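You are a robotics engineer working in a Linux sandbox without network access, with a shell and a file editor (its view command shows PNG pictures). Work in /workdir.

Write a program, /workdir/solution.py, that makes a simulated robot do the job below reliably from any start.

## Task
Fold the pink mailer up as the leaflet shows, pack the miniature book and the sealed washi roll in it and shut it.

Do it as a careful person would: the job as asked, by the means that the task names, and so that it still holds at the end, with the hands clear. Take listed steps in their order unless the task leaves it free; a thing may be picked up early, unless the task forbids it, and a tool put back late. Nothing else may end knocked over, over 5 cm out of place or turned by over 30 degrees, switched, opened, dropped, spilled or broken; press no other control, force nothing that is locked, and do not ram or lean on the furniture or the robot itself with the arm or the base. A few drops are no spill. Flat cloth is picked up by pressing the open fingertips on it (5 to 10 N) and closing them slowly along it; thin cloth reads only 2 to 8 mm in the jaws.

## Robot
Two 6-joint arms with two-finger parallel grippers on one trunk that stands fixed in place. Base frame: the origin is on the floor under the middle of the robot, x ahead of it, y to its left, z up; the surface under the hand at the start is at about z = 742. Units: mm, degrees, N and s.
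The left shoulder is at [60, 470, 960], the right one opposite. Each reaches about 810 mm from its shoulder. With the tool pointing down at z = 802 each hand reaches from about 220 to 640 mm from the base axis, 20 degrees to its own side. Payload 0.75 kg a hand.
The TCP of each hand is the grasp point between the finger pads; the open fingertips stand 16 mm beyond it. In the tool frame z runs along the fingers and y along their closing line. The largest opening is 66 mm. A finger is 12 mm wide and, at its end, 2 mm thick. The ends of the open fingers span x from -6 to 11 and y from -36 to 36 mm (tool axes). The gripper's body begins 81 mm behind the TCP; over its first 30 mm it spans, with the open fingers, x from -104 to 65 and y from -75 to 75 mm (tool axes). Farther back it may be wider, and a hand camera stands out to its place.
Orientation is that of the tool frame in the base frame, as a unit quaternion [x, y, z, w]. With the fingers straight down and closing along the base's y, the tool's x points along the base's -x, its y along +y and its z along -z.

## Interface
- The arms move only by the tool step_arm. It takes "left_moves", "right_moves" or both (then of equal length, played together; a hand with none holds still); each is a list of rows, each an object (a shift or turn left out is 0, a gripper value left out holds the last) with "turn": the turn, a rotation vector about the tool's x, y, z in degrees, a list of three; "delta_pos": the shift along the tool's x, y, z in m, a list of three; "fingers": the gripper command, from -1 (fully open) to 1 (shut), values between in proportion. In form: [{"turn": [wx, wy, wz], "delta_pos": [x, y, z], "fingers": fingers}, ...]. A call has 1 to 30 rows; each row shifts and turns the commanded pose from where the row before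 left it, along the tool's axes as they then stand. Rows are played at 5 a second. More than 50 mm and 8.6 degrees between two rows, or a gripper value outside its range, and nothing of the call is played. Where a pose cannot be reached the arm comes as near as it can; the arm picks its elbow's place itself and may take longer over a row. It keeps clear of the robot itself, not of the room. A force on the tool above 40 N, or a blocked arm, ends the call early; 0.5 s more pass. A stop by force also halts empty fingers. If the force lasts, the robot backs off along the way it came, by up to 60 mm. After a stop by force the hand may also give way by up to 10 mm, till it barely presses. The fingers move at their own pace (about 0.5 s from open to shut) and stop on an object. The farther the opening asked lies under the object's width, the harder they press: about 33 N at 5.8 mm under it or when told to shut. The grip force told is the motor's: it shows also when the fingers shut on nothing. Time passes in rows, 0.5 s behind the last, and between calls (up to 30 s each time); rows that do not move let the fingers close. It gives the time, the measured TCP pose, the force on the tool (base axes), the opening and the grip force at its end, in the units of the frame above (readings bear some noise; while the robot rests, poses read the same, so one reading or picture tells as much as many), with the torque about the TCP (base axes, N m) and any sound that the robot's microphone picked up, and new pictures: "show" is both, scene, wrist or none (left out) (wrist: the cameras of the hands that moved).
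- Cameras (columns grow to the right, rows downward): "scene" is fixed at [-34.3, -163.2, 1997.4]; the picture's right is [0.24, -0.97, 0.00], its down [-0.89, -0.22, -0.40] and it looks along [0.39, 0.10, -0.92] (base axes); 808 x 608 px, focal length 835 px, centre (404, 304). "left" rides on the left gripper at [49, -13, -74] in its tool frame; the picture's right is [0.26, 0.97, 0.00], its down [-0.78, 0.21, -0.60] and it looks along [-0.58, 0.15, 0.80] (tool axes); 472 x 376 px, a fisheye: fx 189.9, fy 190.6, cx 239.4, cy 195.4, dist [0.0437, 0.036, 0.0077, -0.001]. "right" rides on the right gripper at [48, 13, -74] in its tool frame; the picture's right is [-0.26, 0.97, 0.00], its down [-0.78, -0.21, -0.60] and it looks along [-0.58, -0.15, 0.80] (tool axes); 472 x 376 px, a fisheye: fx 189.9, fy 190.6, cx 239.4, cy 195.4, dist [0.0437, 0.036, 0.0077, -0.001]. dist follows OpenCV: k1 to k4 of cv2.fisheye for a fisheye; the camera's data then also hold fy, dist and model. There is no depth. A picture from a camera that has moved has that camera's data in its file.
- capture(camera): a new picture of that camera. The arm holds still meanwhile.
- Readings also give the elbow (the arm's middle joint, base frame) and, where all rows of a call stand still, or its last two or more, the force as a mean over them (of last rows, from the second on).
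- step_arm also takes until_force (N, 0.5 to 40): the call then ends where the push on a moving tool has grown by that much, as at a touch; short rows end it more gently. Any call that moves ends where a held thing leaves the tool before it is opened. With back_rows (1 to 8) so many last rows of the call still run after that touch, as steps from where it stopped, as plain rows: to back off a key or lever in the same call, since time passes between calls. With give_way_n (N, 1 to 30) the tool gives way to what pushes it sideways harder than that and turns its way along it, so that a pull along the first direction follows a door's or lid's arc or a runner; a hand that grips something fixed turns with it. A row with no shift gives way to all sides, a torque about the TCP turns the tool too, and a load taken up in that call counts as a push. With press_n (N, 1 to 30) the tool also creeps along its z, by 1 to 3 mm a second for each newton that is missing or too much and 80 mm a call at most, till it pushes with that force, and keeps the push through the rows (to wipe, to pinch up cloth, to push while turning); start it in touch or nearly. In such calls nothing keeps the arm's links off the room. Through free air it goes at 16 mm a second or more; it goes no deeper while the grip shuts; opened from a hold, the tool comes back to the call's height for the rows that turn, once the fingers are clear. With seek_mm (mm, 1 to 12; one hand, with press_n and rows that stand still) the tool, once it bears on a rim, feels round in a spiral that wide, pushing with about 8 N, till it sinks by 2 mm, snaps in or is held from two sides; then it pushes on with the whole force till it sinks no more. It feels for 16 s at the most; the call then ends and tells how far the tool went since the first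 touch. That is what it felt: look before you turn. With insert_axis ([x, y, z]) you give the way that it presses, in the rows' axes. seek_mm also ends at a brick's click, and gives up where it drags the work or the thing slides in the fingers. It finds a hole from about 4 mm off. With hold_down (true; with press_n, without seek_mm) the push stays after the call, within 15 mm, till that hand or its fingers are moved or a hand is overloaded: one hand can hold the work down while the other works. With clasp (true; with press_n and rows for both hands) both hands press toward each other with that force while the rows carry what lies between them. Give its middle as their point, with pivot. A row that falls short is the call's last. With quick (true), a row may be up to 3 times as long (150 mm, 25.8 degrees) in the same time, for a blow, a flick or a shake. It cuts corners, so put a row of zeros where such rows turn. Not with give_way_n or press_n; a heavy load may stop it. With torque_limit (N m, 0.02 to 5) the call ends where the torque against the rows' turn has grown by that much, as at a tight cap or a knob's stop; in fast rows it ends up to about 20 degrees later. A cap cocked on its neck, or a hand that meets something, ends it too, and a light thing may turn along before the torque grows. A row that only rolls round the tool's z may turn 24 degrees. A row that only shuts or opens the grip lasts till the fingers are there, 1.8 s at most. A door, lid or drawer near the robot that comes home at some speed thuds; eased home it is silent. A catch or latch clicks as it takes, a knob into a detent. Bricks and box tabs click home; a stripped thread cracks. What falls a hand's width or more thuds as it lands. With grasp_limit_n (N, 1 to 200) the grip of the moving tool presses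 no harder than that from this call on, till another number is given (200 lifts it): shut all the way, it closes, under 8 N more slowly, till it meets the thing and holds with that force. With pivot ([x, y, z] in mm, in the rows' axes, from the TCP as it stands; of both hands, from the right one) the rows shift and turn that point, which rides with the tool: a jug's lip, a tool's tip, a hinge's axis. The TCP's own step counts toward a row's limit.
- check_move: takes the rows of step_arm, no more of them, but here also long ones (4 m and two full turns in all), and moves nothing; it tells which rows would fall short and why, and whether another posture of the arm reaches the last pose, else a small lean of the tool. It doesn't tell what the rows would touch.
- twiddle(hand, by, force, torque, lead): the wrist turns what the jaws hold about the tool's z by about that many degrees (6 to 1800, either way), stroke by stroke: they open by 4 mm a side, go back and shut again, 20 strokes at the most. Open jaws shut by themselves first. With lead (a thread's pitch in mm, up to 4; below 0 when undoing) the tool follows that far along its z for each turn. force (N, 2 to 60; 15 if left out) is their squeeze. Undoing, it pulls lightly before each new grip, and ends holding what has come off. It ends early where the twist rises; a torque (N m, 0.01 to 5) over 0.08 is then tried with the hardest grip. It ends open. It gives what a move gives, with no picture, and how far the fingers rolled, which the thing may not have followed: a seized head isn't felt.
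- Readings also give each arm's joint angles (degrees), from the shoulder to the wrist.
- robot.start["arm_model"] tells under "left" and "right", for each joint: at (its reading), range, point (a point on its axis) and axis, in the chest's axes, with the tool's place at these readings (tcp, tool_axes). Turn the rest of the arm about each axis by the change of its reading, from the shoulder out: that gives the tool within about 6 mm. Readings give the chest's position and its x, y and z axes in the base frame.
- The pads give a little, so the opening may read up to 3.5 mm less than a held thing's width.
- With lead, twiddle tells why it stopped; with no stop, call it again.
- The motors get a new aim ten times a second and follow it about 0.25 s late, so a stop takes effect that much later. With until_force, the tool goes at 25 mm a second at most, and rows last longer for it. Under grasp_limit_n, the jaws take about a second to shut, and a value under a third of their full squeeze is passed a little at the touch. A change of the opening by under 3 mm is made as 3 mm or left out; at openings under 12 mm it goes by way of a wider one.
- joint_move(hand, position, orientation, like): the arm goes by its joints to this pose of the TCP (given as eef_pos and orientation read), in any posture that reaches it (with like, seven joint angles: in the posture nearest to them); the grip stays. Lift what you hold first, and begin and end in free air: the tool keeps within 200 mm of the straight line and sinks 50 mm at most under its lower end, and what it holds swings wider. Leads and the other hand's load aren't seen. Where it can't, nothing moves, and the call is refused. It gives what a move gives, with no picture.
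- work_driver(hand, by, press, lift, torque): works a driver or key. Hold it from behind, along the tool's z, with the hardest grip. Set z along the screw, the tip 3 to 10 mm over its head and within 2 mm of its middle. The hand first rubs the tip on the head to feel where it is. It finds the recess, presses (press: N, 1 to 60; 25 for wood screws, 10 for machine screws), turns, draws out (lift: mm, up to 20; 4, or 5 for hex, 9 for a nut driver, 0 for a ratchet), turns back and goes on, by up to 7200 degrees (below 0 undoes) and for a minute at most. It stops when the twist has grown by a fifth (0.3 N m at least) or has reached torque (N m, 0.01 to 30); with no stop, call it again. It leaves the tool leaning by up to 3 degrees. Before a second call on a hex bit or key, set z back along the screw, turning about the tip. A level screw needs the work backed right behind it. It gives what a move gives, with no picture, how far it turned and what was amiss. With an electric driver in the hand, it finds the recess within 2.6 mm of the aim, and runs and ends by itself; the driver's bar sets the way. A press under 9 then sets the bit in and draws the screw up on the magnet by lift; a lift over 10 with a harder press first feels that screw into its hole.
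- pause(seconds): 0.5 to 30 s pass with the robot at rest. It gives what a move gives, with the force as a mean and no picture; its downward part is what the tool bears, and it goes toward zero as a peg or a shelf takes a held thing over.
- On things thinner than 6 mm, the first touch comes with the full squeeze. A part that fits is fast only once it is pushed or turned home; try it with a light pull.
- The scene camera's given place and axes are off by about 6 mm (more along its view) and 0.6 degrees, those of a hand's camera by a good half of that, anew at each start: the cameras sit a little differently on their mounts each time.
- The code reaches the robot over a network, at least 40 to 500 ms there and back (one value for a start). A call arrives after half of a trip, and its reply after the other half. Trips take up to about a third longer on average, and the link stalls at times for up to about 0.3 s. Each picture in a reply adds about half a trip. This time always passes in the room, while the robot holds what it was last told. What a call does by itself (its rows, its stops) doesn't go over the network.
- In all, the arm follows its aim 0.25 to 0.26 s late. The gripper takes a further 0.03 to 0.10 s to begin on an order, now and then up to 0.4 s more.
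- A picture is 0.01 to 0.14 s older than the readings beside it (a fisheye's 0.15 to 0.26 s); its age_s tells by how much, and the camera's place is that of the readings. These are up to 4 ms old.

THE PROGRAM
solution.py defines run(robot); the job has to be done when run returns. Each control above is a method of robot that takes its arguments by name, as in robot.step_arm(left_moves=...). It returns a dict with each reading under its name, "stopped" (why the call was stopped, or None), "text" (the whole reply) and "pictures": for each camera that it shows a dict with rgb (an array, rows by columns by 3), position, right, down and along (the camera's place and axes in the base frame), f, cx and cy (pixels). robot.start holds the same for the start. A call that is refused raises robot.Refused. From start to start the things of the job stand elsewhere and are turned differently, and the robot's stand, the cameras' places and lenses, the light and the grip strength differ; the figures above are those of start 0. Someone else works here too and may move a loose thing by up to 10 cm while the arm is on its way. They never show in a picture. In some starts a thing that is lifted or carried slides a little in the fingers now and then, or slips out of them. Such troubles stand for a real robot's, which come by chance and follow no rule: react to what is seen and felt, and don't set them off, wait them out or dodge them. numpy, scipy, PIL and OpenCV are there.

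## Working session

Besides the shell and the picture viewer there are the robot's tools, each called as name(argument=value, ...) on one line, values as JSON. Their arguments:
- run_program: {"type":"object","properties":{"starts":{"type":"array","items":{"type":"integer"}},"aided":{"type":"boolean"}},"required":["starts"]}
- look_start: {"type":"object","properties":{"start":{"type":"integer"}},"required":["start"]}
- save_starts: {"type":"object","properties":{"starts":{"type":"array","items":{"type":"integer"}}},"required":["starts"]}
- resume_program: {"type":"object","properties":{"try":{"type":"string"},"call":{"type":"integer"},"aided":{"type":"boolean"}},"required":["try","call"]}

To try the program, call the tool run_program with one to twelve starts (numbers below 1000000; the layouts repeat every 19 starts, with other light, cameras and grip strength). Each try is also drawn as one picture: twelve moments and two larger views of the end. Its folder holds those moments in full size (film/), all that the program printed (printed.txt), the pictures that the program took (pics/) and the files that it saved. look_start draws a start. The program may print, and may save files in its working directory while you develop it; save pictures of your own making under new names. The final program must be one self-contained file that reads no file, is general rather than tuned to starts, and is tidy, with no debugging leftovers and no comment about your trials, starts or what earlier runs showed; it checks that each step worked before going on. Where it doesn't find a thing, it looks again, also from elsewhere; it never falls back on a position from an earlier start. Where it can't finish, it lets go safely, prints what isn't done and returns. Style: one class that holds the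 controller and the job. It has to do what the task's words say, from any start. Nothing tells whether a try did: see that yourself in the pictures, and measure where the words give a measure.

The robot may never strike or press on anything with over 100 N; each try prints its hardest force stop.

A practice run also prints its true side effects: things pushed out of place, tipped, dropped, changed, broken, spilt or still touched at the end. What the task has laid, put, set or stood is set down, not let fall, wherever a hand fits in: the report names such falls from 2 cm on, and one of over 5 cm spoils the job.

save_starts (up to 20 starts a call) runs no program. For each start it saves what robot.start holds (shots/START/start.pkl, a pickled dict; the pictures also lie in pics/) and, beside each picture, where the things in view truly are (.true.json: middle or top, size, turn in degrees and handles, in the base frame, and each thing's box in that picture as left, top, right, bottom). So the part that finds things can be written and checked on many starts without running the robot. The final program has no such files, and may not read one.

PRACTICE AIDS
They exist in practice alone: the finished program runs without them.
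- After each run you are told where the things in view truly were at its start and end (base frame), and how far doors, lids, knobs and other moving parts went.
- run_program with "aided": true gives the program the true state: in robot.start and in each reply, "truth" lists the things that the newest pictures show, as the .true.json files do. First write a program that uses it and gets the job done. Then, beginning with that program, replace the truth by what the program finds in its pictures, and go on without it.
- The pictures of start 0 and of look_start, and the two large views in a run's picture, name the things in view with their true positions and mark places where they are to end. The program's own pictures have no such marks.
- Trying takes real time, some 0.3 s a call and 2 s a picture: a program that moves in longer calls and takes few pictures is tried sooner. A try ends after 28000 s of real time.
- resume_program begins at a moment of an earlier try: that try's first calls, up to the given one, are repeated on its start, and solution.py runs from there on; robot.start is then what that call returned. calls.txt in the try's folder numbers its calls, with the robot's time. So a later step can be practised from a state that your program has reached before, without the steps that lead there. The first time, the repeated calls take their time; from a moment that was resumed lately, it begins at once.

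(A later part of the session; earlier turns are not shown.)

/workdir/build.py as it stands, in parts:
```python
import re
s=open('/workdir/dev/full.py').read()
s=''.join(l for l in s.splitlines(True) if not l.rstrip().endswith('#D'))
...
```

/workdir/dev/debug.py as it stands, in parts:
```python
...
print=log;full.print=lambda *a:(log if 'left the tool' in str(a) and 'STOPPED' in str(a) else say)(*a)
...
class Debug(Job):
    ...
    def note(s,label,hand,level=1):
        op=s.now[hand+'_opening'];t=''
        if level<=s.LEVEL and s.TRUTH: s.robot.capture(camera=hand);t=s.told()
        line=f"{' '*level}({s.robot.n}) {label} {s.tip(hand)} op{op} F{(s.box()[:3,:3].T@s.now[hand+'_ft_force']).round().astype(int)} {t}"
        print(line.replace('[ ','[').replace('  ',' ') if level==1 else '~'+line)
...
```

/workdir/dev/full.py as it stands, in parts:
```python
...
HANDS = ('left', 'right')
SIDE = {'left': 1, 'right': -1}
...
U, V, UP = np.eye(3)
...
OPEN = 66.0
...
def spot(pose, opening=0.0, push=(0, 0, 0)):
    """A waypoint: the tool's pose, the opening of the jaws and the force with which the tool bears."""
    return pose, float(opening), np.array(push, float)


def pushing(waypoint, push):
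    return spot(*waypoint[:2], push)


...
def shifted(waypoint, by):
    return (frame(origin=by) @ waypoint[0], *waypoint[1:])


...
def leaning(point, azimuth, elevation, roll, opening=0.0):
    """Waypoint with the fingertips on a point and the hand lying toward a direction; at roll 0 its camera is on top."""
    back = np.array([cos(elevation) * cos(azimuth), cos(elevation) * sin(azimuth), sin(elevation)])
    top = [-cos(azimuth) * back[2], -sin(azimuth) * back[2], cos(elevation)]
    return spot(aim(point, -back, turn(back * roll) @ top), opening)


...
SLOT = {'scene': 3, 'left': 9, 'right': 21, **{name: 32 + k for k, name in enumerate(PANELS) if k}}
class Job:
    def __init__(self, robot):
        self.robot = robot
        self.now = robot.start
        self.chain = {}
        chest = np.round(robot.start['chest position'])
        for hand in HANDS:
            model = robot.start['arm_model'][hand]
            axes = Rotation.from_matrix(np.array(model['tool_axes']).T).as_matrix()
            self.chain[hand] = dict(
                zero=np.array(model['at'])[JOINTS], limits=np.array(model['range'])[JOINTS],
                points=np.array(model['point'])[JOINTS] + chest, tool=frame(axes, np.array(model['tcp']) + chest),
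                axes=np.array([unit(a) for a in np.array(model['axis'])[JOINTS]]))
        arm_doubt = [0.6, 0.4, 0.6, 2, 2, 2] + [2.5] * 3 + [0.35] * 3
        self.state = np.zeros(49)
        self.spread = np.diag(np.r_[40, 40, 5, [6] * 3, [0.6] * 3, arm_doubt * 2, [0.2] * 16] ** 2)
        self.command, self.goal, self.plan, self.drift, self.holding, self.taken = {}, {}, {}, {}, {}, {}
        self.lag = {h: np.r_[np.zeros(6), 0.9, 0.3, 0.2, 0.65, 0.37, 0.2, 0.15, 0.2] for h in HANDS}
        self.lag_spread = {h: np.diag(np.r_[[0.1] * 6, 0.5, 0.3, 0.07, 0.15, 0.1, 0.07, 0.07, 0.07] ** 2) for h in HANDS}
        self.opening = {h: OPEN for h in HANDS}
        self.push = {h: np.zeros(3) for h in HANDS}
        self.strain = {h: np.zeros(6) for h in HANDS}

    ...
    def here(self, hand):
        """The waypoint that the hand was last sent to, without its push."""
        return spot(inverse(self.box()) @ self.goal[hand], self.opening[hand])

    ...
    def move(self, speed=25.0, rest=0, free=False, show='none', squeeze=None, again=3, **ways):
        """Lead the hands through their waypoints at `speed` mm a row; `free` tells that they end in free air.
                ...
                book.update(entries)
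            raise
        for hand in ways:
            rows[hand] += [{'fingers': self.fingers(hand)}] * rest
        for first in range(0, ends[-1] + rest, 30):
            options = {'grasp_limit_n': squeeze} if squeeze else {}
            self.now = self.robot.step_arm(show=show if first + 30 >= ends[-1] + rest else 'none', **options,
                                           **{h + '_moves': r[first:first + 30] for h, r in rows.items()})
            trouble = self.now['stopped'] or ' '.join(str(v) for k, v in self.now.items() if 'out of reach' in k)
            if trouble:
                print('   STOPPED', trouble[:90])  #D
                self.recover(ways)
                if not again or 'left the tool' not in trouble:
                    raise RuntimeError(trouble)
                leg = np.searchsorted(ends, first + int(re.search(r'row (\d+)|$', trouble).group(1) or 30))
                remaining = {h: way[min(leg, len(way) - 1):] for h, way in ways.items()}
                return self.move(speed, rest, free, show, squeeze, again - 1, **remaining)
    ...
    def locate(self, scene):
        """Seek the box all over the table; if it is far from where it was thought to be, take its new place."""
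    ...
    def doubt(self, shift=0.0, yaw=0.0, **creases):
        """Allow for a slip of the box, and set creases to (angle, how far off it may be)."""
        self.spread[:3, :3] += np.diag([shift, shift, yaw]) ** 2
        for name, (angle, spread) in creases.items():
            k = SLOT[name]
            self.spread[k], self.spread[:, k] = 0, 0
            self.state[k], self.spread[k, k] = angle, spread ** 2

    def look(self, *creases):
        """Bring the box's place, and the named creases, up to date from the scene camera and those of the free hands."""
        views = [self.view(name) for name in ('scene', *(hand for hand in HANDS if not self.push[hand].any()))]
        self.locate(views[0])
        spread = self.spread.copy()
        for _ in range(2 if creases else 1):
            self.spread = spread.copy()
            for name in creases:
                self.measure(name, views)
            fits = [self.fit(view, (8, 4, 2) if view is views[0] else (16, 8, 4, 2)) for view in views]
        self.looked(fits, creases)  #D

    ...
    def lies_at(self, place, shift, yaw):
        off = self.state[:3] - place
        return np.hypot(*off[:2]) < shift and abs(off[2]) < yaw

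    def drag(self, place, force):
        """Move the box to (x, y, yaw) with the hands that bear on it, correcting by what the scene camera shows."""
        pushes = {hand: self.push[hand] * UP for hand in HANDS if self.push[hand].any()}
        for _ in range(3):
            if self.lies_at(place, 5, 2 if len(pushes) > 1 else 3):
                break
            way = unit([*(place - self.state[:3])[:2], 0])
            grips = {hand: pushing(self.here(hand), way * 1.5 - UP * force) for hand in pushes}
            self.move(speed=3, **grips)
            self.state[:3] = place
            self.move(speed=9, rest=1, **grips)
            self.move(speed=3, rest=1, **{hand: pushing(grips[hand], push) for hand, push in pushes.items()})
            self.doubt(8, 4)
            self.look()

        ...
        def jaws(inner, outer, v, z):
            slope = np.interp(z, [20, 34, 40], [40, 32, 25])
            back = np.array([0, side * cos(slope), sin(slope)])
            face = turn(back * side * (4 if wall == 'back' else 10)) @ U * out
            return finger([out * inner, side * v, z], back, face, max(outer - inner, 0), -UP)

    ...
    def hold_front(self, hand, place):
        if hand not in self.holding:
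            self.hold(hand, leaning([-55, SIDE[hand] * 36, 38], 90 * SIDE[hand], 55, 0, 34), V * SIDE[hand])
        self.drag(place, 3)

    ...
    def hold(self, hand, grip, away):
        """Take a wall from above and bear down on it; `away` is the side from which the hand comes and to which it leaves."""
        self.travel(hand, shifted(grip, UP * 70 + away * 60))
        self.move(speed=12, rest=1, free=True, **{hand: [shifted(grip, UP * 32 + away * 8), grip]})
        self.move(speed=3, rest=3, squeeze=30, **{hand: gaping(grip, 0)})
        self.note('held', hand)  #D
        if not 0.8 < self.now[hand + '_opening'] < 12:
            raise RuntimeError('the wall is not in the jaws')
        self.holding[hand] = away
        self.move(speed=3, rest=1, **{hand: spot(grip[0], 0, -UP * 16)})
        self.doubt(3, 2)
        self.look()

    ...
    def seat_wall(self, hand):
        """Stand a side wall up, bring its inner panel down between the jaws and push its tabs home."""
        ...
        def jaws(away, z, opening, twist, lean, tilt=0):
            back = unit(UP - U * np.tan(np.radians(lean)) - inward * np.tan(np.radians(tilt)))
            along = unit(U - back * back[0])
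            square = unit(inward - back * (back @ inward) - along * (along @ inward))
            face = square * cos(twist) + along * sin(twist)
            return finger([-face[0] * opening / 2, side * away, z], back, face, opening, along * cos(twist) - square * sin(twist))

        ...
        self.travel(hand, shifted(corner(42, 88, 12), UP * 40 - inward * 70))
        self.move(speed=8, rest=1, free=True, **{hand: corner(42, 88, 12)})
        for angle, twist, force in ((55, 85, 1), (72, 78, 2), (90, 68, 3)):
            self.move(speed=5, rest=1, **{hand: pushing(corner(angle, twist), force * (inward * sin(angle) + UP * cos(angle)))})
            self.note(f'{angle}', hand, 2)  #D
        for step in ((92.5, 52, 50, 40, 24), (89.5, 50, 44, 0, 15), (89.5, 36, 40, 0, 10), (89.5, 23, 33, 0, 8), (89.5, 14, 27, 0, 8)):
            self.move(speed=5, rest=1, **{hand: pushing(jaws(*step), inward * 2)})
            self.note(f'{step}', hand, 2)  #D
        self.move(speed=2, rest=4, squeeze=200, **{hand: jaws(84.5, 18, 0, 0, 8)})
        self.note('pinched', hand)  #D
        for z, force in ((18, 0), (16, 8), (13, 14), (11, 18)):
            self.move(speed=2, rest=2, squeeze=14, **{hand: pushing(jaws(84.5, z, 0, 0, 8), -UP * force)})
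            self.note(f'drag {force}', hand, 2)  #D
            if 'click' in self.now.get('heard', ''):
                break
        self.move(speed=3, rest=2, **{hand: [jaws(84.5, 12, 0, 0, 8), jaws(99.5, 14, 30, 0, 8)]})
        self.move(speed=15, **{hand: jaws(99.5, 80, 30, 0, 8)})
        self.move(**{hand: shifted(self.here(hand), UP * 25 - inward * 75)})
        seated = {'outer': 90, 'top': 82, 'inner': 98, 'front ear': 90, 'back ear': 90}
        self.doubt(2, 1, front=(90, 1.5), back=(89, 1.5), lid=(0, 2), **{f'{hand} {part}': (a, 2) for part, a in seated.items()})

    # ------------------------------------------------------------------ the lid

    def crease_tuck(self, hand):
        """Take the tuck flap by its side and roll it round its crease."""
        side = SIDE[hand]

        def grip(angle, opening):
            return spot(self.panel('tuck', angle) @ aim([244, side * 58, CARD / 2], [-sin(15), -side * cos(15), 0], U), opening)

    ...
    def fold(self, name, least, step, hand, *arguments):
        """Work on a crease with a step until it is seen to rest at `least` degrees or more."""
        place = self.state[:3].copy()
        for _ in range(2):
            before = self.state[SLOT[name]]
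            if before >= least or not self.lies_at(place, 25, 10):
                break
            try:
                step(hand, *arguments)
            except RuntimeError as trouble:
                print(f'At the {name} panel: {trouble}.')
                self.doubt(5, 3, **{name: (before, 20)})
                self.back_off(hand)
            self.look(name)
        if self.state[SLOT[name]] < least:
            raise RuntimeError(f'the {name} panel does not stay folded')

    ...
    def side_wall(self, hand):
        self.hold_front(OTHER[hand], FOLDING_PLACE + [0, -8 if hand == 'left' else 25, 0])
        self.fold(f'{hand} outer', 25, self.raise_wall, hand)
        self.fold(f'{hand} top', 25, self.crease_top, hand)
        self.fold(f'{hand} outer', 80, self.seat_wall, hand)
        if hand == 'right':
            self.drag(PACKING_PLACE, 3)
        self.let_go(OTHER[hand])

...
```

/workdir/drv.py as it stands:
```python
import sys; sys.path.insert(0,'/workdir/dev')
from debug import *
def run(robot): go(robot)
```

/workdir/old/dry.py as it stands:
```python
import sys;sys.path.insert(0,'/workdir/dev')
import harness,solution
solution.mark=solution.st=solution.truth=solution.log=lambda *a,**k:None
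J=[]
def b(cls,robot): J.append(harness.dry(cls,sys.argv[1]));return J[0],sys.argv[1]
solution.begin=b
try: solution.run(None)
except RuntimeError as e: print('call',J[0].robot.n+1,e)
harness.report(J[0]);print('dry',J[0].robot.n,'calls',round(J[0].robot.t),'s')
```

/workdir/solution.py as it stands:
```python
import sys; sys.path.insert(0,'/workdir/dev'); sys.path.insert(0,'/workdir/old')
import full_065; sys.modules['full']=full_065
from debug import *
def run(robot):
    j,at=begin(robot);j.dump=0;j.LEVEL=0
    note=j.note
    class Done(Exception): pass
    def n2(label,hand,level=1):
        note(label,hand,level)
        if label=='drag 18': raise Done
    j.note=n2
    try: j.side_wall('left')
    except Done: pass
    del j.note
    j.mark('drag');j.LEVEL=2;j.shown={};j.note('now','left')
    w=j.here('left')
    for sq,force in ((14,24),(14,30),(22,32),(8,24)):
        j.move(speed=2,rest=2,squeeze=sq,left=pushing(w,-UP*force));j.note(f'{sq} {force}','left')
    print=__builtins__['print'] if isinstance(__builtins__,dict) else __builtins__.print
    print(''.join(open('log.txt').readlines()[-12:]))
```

```bash
cd /workdir; python3 - <<'EOF'
s=open('dev/full.py').read()
def rep(a,b,n=1):
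    global s
    assert s.count(a)==n,(a,s.count(a))
    s=s.replace(a,b)
def between(a,b,new):
    global s
    i=s.index(a);k=s.index(b,i);s=s[:i]+new+s[k:]
rep("""        self.opening = {h: OPEN for h in HANDS}
""","""        self.clicks = 0
        self.locked = set()
        self.opening = {h: OPEN for h in HANDS}
""")
rep("""            trouble = self.now['stopped'] or ' '""","""            self.clicks += self.now.get('heard', '').count('click')
            trouble = self.now['stopped'] or ' '""")
between("        self.move(speed=2, rest=4, squeeze=200, **{hand: jaws(84.5, 18","    # ------------------------------------------------------------------ the lid",'''        self.clicks = 0
        self.move(speed=2, rest=4, squeeze=200, **{hand: jaws(84.5, 18, 0, 0, 8)})
        self.note('pinched', hand)  #D
        for z, force, squeeze in ((18, 0, 14), (16, 8, 14), (13, 14, 14), (11, 18, 14), (11, 24, 14), (11, 28, 14), (11, 28, 20)):
            if self.clicks > 1 or self.now[hand + '_opening'] > 12:
                break
            self.move(speed=2, rest=2, squeeze=squeeze, **{hand: pushing(jaws(84.5, z, 0, 0, 8), -UP * force)})
            self.note(f'drag {force}', hand, 2)  #D
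        self.move(speed=3, rest=2, **{hand: [jaws(84.5, 12, 0, 0, 8), jaws(99.5, 14, 30, 0, 8)]})
        self.move(speed=15, **{hand: jaws(99.5, 80, 30, 0, 8)})
        self.move(**{hand: shifted(self.here(hand), UP * 25 - inward * 75)})
        if self.clicks:
            self.locked.add(hand)
            seated = {'outer': 90, 'top': 82, 'inner': 98, 'front ear': 90, 'back ear': 90}
            self.doubt(3, 2, front=(90, 1.5), back=(89, 1.5), **{f'{hand} {part}': (a, 2) for part, a in seated.items()})
        else:
            self.doubt(3, 2, **{f'{hand} outer': (60, 20), f'{hand} top': (50, 10), f'{hand} inner': (65, 20)})

''')
rep("""        self.fold(f'{hand} outer', 80, self.seat_wall, hand)
""","""        for _ in range(2):
            if hand not in self.locked:
                self.seat_wall(hand)
                self.look(f'{hand} outer')
        if hand not in self.locked or self.state[SLOT[f'{hand} outer']] < 75:
            self.locked.discard(hand)
            raise RuntimeError(f'the tabs of the {hand} wall do not click home')
""")
rep("if self.lies_at(place, 5, 2 if len(pushes) > 1 else 3):","if self.lies_at(place, *((5, 2) if len(pushes) > 1 else (8, 4))):")
rep("way * 1.5 - UP * force","(way / 6 - UP) * force")
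rep("""        self.locate(views[0])
        spread = self.spread.copy()
""","""        self.locate(views[0])
        spread = self.spread + np.diag(np.r_[np.zeros(SLOT['front']), self.state[SLOT['front']:] > 5])
""")
rep("""            self.hold(hand, leaning([-55, SIDE[hand] * 36, 38], 90 * SIDE[hand], 55, 0, 34), V * SIDE[hand])
""","""            self.hold(hand, leaning([-55, SIDE[hand] * 36, 38], 90 * SIDE[hand], 55, 0, 34), V * SIDE[hand])
""")
rep("""        self.move(speed=3, rest=1, **{hand: spot(grip[0], 0, -UP * 16)})
        self.doubt(3, 2)
""","""        self.move(speed=3, rest=1, **{hand: spot(grip[0], 0, -UP * 16)})
        self.doubt(3, 2, front=(89.5, 1))
""")
open('dev/full.py','w').write(s)
EOF
grep -n "front'\]" dev/full.py | head -3; python3 -c "
import sys;sys.path.insert(0,'dev');import full;print(full.SLOT)"; export OMP_NUM_THREADS=1; python3 dry.py 1; cp drv.py solution.py
```

```text
655:        spread = self.spread + np.diag(np.r_[np.zeros(SLOT['front']), self.state[SLOT['front']:] > 5])
969:        rest = self.state[SLOT['front']]
{'scene': 3, 'left': 9, 'right': 21, 'front': 33, 'back': 34, 'lid': 35, 'tuck': 36, 'left front ear': 37, 'left back ear': 38, 'left wing': 39, 'left outer': 40, 'left top': 41, 'left inner': 42, 'right front ear': 43, 'right back ear': 44, 'right wing': 45, 'right outer': 46, 'right top': 47, 'right inner': 48}
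lever l x min (184, 1) n 1
seat_wall hands min (10, 1) n 1
calls 439 time 872
```

run_program(starts=[0,5,6,7], aided=true)

```text
start 0: the program ran to its end; ended at 487 s after 277 calls; force stops 6, the hardest at 52 N; side effects: none; picture: runs/067_start0/film.png
truly, at the start (base frame, mm): pink mailer middle [341.0, 9.0, 743.0], turned -105.0 degrees; miniature book middle [458.0, -277.0, 751.0], turned -5.0 degrees; pink mailer inside top [345.0, 8.0, 745.0], turned -105.0 degrees; sealed washi roll middle [524.0, 143.0, 750.0], turned -107.0 degrees; pink mailer left front ear middle [289.0, 135.0, 743.0], turned to -0.0 degrees (shut 90.0, open 0.0); pink mailer left outer wall middle [371.0, 123.0, 743.0], turned to -0.0 degrees (shut 90.0, open 0.0); pink mailer left wall top middle [379.0, 155.0, 743.0], turned to 0.0 degrees (shut 90.0, open 0.0); pink mailer left inner wall middle [387.0, 186.0, 743.0], turned to 0.0 degrees (shut 90.0, open 0.0); pink mailer right inner wall middle [294.0, -168.0, 743.0], turned to 0.0 degrees (shut 90.0, open 0.0); pink mailer right wall top middle [303.0, -137.0, 743.0], turned to 0.0 degrees (shut 90.0, open 0.0); pink mailer right back ear middle [393.0, -117.0, 743.0], turned to 0.0 degrees (shut 90.0, open 0.0); folded blue t-shirt middle [369.0, 320.0, 773.0], turned -89.0 degrees; pink mailer front wall middle [260.0, 30.0, 743.0], turned to 0.0 degrees (shut 90.0, open 0.0); pink mailer right outer wall middle [311.0, -105.0, 743.0], turned to -0.0 degrees (shut 90.0, open 0.0); pink mailer left back ear middle [448.0, 93.0, 743.0], turned to 0.0 degrees (shut 90.0, open 0.0); pink mailer right lid wing middle [476.0, -128.0, 743.0], turned to 0.0 degrees (shut 90.0, open 0.0)
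truly, at the end (base frame, mm): pink mailer middle [364.0, -84.0, 743.0], turned -92.0 degrees; miniature book middle [268.0, -431.0, 751.0], turned -90.0 degrees; pink mailer inside top [368.0, -84.0, 745.0], turned -92.0 degrees; sealed washi roll middle [524.0, 143.0, 750.0], turned -107.0 degrees; pink mailer left inner wall middle [369.0, 99.0, 750.0], turned to 11.7 degrees (shut 90.0, open 0.0); pink mailer right inner wall middle [358.0, -265.0, 752.0], turned to 16.3 degrees (shut 90.0, open 0.0); pink mailer left wall top middle [368.0, 67.0, 744.0], turned to 0.1 degrees (shut 90.0, open 0.0); pink mailer right wall top middle [359.0, -234.0, 744.0], turned to 0.3 degrees (shut 90.0, open 0.0); pink mailer left outer wall middle [367.0, 34.0, 744.0], turned to 0.1 degrees (shut 90.0, open 0.0); pink mailer right outer wall middle [360.0, -201.0, 744.0], turned to 0.1 degrees (shut 90.0, open 0.0); pink mailer left front ear middle [285.0, 27.0, 744.0], turned to 0.4 degrees (shut 90.0, open 0.0); pink mailer left back ear middle [442.0, 23.0, 762.0], turned to 0.6 degrees (shut 90.0, open 0.0); folded blue t-shirt middle [369.0, 320.0, 773.0], turned -89.0 degrees; pink mailer right back ear middle [431.0, -193.0, 768.0], turned to 17.7 degrees (shut 90.0, open 0.0); pink mailer right front ear middle [279.0, -189.0, 751.0], turned to 17.1 degrees (shut 90.0, open 0.0); pink mailer left lid wing middle [504.0, 11.0, 818.0], turned to 0.4 degrees (shut 90.0, open 0.0)
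truly, parts that move: pink mailer left front ear turns from 90 (shut) to 0 (open) degrees: -0 at the start, -0 to 0.5 on the way, 0.4 at the end; pink mailer left outer wall turns from 90 (shut) to 0 (open) degrees: -0 at the start, -0.1 to 0.8 on the way, 0.1 at the end; pink mailer left wall top turns from 90 (shut) to 0 (open) degrees: 0 at the start, 0 to 8.6 on the way, 0.1 at the end; pink mailer left inner wall turns from 90 (shut) to 0 (open) degrees: 0 at the start, -0.1 to 35.7 on the way, 11.7 at the end; pink mailer right inner wall turns from 90 (shut) to 0 (open) degrees: 0 at the start, 0 to 41.9 on the way, 16.3 at the end; pink mailer right wall top turns from 90 (shut) to 0 (open) degrees: 0 at the start, 0 to 9.5 on the way, 0.3 at the end; pink mailer right back ear turns from 90 (shut) to 0 (open) degrees: 0 at the start, 0 to 42.2 on the way, 17.7 at the end; pink mailer front wall turns from 90 (shut) to 0 (open) degrees: 0 at the start, 0 to 0.1 on the way, 0.1 at the end
aside 10; bend 34; lift 94;    STOPPED stopped in row 12 (right hand): the force on the tool passed its limit at 45 N (the readin
At the front panel: stopped in row 12 (right hand): the force on the tool passed its limit at 45 N (the readings are from after the stop); the commanded pose is now the measured one.
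   STOPPED stopped in row 9 (right hand): the force on the tool passed its limit at 47 N (the reading
At the front panel: stopped in row 9 (right hand): the force on the tool passed its limit at 47 N (the readings are from after the stop); the commanded pose is now the measured one.
Trouble: the front panel does not stay folded.
   STOPPED stopped in row 9 (right hand): the force on the tool passed its limit at 51 N (the reading
At the front panel: stopped in row 9 (right hand): the force on the tool passed its limit at 51 N (the readings are from after the stop); the commanded pose is now the measured one.
   STOPPED stopped in row 9 (right hand): the force on the tool passed its limit at 51 N (the reading
At the front panel: stopped in row 9 (right hand): the force on the tool passed its limit at 51 N (the readings are from after the stop); the commanded pose is now the measured one.
Trouble: the front panel does not stay folded.
   STOPPED stopped in row 11 (right hand): the force on the tool passed its limit at 52 N (the readin
At the front panel: stopped in row 11 (right hand): the force on the tool passed its limit at 52 N (the readings are from after the stop); the commanded pose is now the measured one.
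   STOPPED stopped in row 10 (right hand): the force on the tool passed its limit at 48 N (the readin
At the front panel: stopped in row 10 (right hand): the force on the tool passed its limit at 48 N (the readings are from after the stop); the commanded pose is now the measured one.
Trouble: the front panel does not stay folded.
GAVE UP at lift
END Li=12 Rfe=17 Rbe=18 Ri=16 @364,-84 y-2

start 5: the program ran to its end; ended at 1249 s after 621 calls; force stops 0; side effects: none; picture: runs/067_start5/film.png
truly, at the start (base frame, mm): pink mailer middle [287.0, -44.0, 743.0], turned -85.0 degrees; miniature book middle [470.0, -245.0, 751.0], turned 165.0 degrees; pink mailer inside top [291.0, -44.0, 745.0], turned -85.0 degrees; sealed washi roll middle [549.0, 131.0, 750.0], turned -99.0 degrees; pink mailer left back ear middle [360.0, 71.0, 743.0], turned to 0.0 degrees (shut 90.0, open 0.0); pink mailer left wall top middle [274.0, 106.0, 743.0], turned to 0.0 degrees (shut 90.0, open 0.0); pink mailer left outer wall middle [277.0, 73.0, 743.0], turned to -0.0 degrees (shut 90.0, open 0.0); pink mailer left inner wall middle [271.0, 138.0, 743.0], turned to 0.0 degrees (shut 90.0, open 0.0); pink mailer left lid wing middle [444.0, 68.0, 743.0], turned to 0.0 degrees (shut 90.0, open 0.0); pink mailer back wall middle [370.0, -37.0, 743.0], turned to -0.0 degrees (shut 90.0, open 0.0); pink mailer left front ear middle [196.0, 57.0, 743.0], turned to -0.0 degrees (shut 90.0, open 0.0); pink mailer right inner wall middle [303.0, -227.0, 743.0], turned to 0.0 degrees (shut 90.0, open 0.0); pink mailer lid middle [452.0, -30.0, 743.0], turned to -0.0 degrees (shut 90.0, open 0.0); folded blue t-shirt middle [369.0, 320.0, 773.0], turned -89.0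 degrees; pink mailer right back ear middle [378.0, -146.0, 743.0], turned to 0.0 degrees (shut 90.0, open 0.0); pink mailer right wall top middle [300.0, -195.0, 743.0], turned to 0.0 degrees (shut 90.0, open 0.0)
truly, at the end (base frame, mm): folded blue t-shirt middle [369.0, 320.0, 773.0], turned -89.0 degrees; folded blue t-shirt middle [379.0, 324.0, 752.0], turned -91.0 degrees; pink mailer left wall top middle [377.0, 80.0, 803.0], turned to 82.6 degrees (shut 90.0, open 0.0); pink mailer left outer wall middle [377.0, 83.0, 773.0], turned to 89.6 degrees (shut 90.0, open 0.0); pink mailer left inner wall middle [377.0, 76.0, 774.0], turned to 96.7 degrees (shut 90.0, open 0.0); pink mailer left lid wing middle [378.0, 72.0, 779.0], turned to 89.3 degrees (shut 90.0, open 0.0); pink mailer right wall top middle [378.0, -91.0, 803.0], turned to 80.2 degrees (shut 90.0, open 0.0); pink mailer lid middle [378.0, -5.0, 800.0], turned to 91.5 degrees (shut 90.0, open 0.0); pink mailer right outer wall middle [378.0, -94.0, 773.0], turned to 89.6 degrees (shut 90.0, open 0.0); pink mailer right front ear middle [348.0, -91.0, 772.0], turned to 89.5 degrees (shut 90.0, open 0.0); pink mailer front wall middle [323.0, -6.0, 773.0], turned to 89.4 degrees (shut 90.0, open 0.0); pink mailer tuck flap middle [326.0, -6.0, 772.0], turned to 88.1 degrees (shut 90.0, open 0.0); pink mailer right inner wall middle [378.0, -87.0, 775.0], turned to 99.0 degrees (shut 90.0, open 0.0); pink mailer right lid wing middle [379.0, -83.0, 779.0], turned to 89.0 degrees (shut 90.0, open 0.0); pink mailer back wall middle [431.0, -5.0, 773.0], turned to 91.0 degrees (shut 90.0, open 0.0); yellow napkin middle [612.0, 283.0, 766.0], its own corners [[638.0, 380.0, 768.0], [605.0, 278.0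, 742.0], [666.0, 184.0, 742.0], [678.0, 349.0, 742.0]], 29% lying open
truly, parts that move: pink mailer left back ear turns from 90 (shut) to 0 (open) degrees: 0 at the start, -32.1 to 172 on the way, 89.5 at the end; pink mailer left wall top turns from 90 (shut) to 0 (open) degrees: 0 at the start, 0 to 93 on the way, 82.6 at the end; pink mailer left outer wall turns from 90 (shut) to 0 (open) degrees: -0 at the start, -0.2 to 91 on the way, 89.6 at the end; pink mailer left inner wall turns from 90 (shut) to 0 (open) degrees: 0 at the start, 0 to 109.4 on the way, 96.7 at the end; pink mailer left lid wing turns from 90 (shut) to 0 (open) degrees: 0 at the start, 0 to 166.5 on the way, 89.3 at the end; pink mailer back wall turns from 90 (shut) to 0 (open) degrees: -0 at the start, -0 to 150.2 on the way, 91 at the end; pink mailer left front ear turns from 90 (shut) to 0 (open) degrees: -0 at the start, -28.9 to 172 on the way, 89.5 at the end; pink mailer right inner wall turns from 90 (shut) to 0 (open) degrees: 0 at the start, -0.1 to 107.1 on the way, 99 at the end
aside 10; bend 34; lift 90; crease 172; rears 246; lears 284; lwall 329; rwall 386; roll 459; book 493; rflaps 530; lflaps 569; close 599; END front=89 back=91 lid=92 tuck=88 Lw=89 Lo=90 Lt=83 Li=97 Rfe=90 Rw=89 Ro=90 Rt=80 Ri=99

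start 6: the program ran to its end; ended at 1278 s after 623 calls; force stops 0; side effects: none; picture: runs/067_start6/film.png
truly, at the start (base frame, mm): pink mailer middle [357.0, 0.0, 743.0], turned -81.0 degrees; miniature book middle [522.0, -271.0, 751.0], turned -89.0 degrees; pink mailer inside top [361.0, 1.0, 745.0], turned -81.0 degrees; sealed washi roll middle [586.0, 165.0, 750.0], turned -85.0 degrees; pink mailer right front ear middle [292.0, -120.0, 743.0], turned to -0.0 degrees (shut 90.0, open 0.0); pink mailer right outer wall middle [375.0, -116.0, 743.0], turned to -0.0 degrees (shut 90.0, open 0.0); pink mailer right wall top middle [380.0, -149.0, 743.0], turned to 0.0 degrees (shut 90.0, open 0.0); pink mailer right inner wall middle [385.0, -181.0, 743.0], turned to 0.0 degrees (shut 90.0, open 0.0); pink mailer front wall middle [274.0, -13.0, 743.0], turned to 0.0 degrees (shut 90.0, open 0.0); pink mailer right back ear middle [455.0, -94.0, 743.0], turned to 0.0 degrees (shut 90.0, open 0.0); pink mailer back wall middle [439.0, 13.0, 743.0], turned to -0.0 degrees (shut 90.0, open 0.0); pink mailer right lid wing middle [536.0, -71.0, 743.0], turned to 0.0 degrees (shut 90.0, open 0.0); pink mailer left front ear middle [259.0, 95.0, 743.0], turned to -0.0 degrees (shut 90.0, open 0.0); pink mailer left outer wall middle [338.0, 117.0, 743.0], turned to -0.0 degrees (shut 90.0, open 0.0); pink mailer lid middle [520.0, 26.0, 743.0], turned to -0.0 degrees (shut 90.0, open 0.0); pink mailer left back ear middle [421.0, 120.0, 743.0], turned to 0.0 degrees (shut 90.0, open 0.0)
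truly, at the end (base frame, mm): folded blue t-shirt middle [419.0, 320.0, 773.0], turned -89.0 degrees; pink mailer left wall top middle [368.0, 77.0, 803.0], turned to 83.1 degrees (shut 90.0, open 0.0); folded blue t-shirt middle [429.0, 324.0, 752.0], turned -91.0 degrees; pink mailer left outer wall middle [369.0, 80.0, 773.0], turned to 89.6 degrees (shut 90.0, open 0.0); pink mailer left inner wall middle [368.0, 73.0, 774.0], turned to 96.1 degrees (shut 90.0, open 0.0); pink mailer left lid wing middle [369.0, 69.0, 779.0], turned to 90.5 degrees (shut 90.0, open 0.0); pink mailer lid middle [369.0, -8.0, 800.0], turned to 91.5 degrees (shut 90.0, open 0.0); pink mailer right wall top middle [368.0, -93.0, 803.0], turned to 80.2 degrees (shut 90.0, open 0.0); pink mailer right outer wall middle [368.0, -97.0, 773.0], turned to 89.6 degrees (shut 90.0, open 0.0); pink mailer front wall middle [314.0, -8.0, 773.0], turned to 89.3 degrees (shut 90.0, open 0.0); pink mailer tuck flap middle [317.0, -8.0, 772.0], turned to 88.1 degrees (shut 90.0, open 0.0); pink mailer right front ear middle [337.0, -93.0, 772.0], turned to 89.5 degrees (shut 90.0, open 0.0); pink mailer right inner wall middle [368.0, -90.0, 775.0], turned to 99.0 degrees (shut 90.0, open 0.0); pink mailer right lid wing middle [369.0, -85.0, 779.0], turned to 91.0 degrees (shut 90.0, open 0.0); pink mailer back wall middle [422.0, -8.0, 773.0], turned to 91.0 degrees (shut 90.0, open 0.0); yellow napkin middle [662.0, 283.0, 766.0], its own corners [[688.0, 380.0, 768.0], [655.0, 278.0, 742.0], [716.0, 184.0, 742.0], [729.0, 349.0, 742.0]], 29% lying open
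truly, parts that move: pink mailer right front ear turns from 90 (shut) to 0 (open) degrees: -0 at the start, -35.1 to 172 on the way, 89.5 at the end; pink mailer right outer wall turns from 90 (shut) to 0 (open) degrees: -0 at the start, -6.1 to 90.6 on the way, 89.6 at the end; pink mailer right wall top turns from 90 (shut) to 0 (open) degrees: 0 at the start, -1.5 to 94.2 on the way, 80.2 at the end; pink mailer right inner wall turns from 90 (shut) to 0 (open) degrees: 0 at the start, 0 to 109.5 on the way, 99 at the end; pink mailer front wall turns from 90 (shut) to 0 (open) degrees: 0 at the start, 0 to 151.6 on the way, 89.3 at the end; pink mailer right back ear turns from 90 (shut) to 0 (open) degrees: 0 at the start, -36.1 to 172 on the way, 89.5 at the end; pink mailer back wall turns from 90 (shut) to 0 (open) degrees: -0 at the start, -0.1 to 151.4 on the way, 91 at the end; pink mailer right lid wing turns from 90 (shut) to 0 (open) degrees: 0 at the start, -10.9 to 166.9 on the way, 91 at the end
aside 10; bend 38; lift 94; crease 176; rears 246; lears 284; lwall 329; rwall 388; roll 463; book 497; rflaps 531; lflaps 570; close 600; END front=89 back=91 lid=92 tuck=88 Lw=90 Lo=90 Lt=83 Li=96 Rfe=90 Rw=91 Ro=90 Rt=80 Ri=99

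start 7: the program ran to its end; ended at 947 s after 554 calls; force stops 0; side effects: none; picture: runs/067_start7/film.png
truly, at the start (base frame, mm): pink mailer middle [378.0, 73.0, 743.0], turned -107.0 degrees; miniature book middle [508.0, -198.0, 751.0], turned 30.0 degrees; pink mailer inside top [382.0, 71.0, 745.0], turned -107.0 degrees; sealed washi roll middle [584.0, 242.0, 750.0], turned -70.0 degrees; pink mailer right front ear middle [267.0, -6.0, 743.0], turned to -0.0 degrees (shut 90.0, open 0.0); pink mailer right wall top middle [333.0, -71.0, 743.0], turned to 0.0 degrees (shut 90.0, open 0.0); pink mailer right outer wall middle [343.0, -40.0, 743.0], turned to -0.0 degrees (shut 90.0, open 0.0); pink mailer right inner wall middle [323.0, -102.0, 743.0], turned to 0.0 degrees (shut 90.0, open 0.0); pink mailer right back ear middle [424.0, -56.0, 743.0], turned to 0.0 degrees (shut 90.0, open 0.0); pink mailer front wall middle [299.0, 97.0, 743.0], turned to 0.0 degrees (shut 90.0, open 0.0); pink mailer back wall middle [458.0, 48.0, 743.0], turned to -0.0 degrees (shut 90.0, open 0.0); pink mailer right lid wing middle [507.0, -71.0, 743.0], turned to 0.0 degrees (shut 90.0, open 0.0); pink mailer left front ear middle [332.0, 201.0, 743.0], turned to -0.0 degrees (shut 90.0, open 0.0); pink mailer lid middle [536.0, 23.0, 743.0], turned to -0.0 degrees (shut 90.0, open 0.0); pink mailer left outer wall middle [414.0, 185.0, 743.0], turned to -0.0 degrees (shut 90.0, open 0.0); pink mailer left back ear middle [489.0, 152.0, 743.0], turned to 0.0 degrees (shut 90.0, open 0.0)
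truly, at the end (base frame, mm): pink mailer middle [357.0, -55.0, 744.0], turned -90.0 degrees; miniature book middle [271.0, -430.0, 749.0], turned 91.0 degrees; pink mailer inside top [361.0, -55.0, 745.0], turned -90.0 degrees; sealed washi roll middle [584.0, 242.0, 750.0], turned -70.0 degrees; pink mailer left lid wing middle [413.0, 43.0, 855.0], turned to 0.1 degrees (shut 90.0, open 0.0); pink mailer right inner wall middle [358.0, -235.0, 757.0], turned to 28.5 degrees (shut 90.0, open 0.0); pink mailer left wall top middle [357.0, 30.0, 803.0], turned to 89.0 degrees (shut 90.0, open 0.0); pink mailer left outer wall middle [357.0, 33.0, 773.0], turned to 89.5 degrees (shut 90.0, open 0.0); pink mailer left front ear middle [326.0, 30.0, 772.0], turned to 89.5 degrees (shut 90.0, open 0.0); pink mailer left inner wall middle [357.0, 26.0, 774.0], turned to 90.3 degrees (shut 90.0, open 0.0); pink mailer right wall top middle [358.0, -206.0, 744.0], turned to -1.3 degrees (shut 90.0, open 0.0); pink mailer right lid wing middle [414.0, -154.0, 855.0], turned to 1.2 degrees (shut 90.0, open 0.0); pink mailer left back ear middle [388.0, 30.0, 772.0], turned to 89.5 degrees (shut 90.0, open 0.0); pink mailer right front ear middle [309.0, -163.0, 772.0], turned to 14.5 degrees (shut 90.0, open 0.0); pink mailer right outer wall middle [357.0, -173.0, 744.0], turned to 0.1 degrees (shut 90.0, open 0.0); pink mailer right back ear middle [388.0, -139.0, 772.0], turned to 93.7 degrees (shut 90.0, open 0.0)
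truly, parts that move: pink mailer right front ear turns from 90 (shut) to 0 (open) degrees: -0 at the start, -30.6 to 43.7 on the way, 14.5 at the end; pink mailer right wall top turns from 90 (shut) to 0 (open) degrees: 0 at the start, -4.4 to 11 on the way, -1.3 at the end; pink mailer right outer wall turns from 90 (shut) to 0 (open) degrees: -0 at the start, -6.4 to 3 on the way, 0.1 at the end; pink mailer right inner wall turns from 90 (shut) to 0 (open) degrees: 0 at the start, 0 to 51.9 on the way, 28.5 at the end; pink mailer right back ear turns from 90 (shut) to 0 (open) degrees: 0 at the start, -32.1 to 172 on the way, 93.7 at the end; pink mailer front wall turns from 90 (shut) to 0 (open) degrees: 0 at the start, 0 to 150.5 on the way, 89.7 at the end; pink mailer back wall turns from 90 (shut) to 0 (open) degrees: -0 at the start, -0.2 to 150.5 on the way, 88.7 at the end; pink mailer right lid wing turns from 90 (shut) to 0 (open) degrees: 0 at the start, 0 to 5.2 on the way, 1.2 at the end
aside 10; bend 34; lift 90; crease 172; rears 246; lears 284; lwall 329; rwall 386; Trouble: the right outer panel does not stay folded.
Trouble: the right outer panel does not stay folded.
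Trouble: the right outer panel does not stay folded.
GAVE UP at rwall
END Lbe=90 Lo=90 Lt=89 Li=90 Rfe=14 Rbe=94 Ri=28 @357,-55 y0
```

```bash
cd /workdir && ls && wc -l dev/full.py
```

```text
build.py
dev
drv.py
dry.py
marks
old
pics
runs
shots
solution.py
start0
tmp
1352 dev/full.py
```

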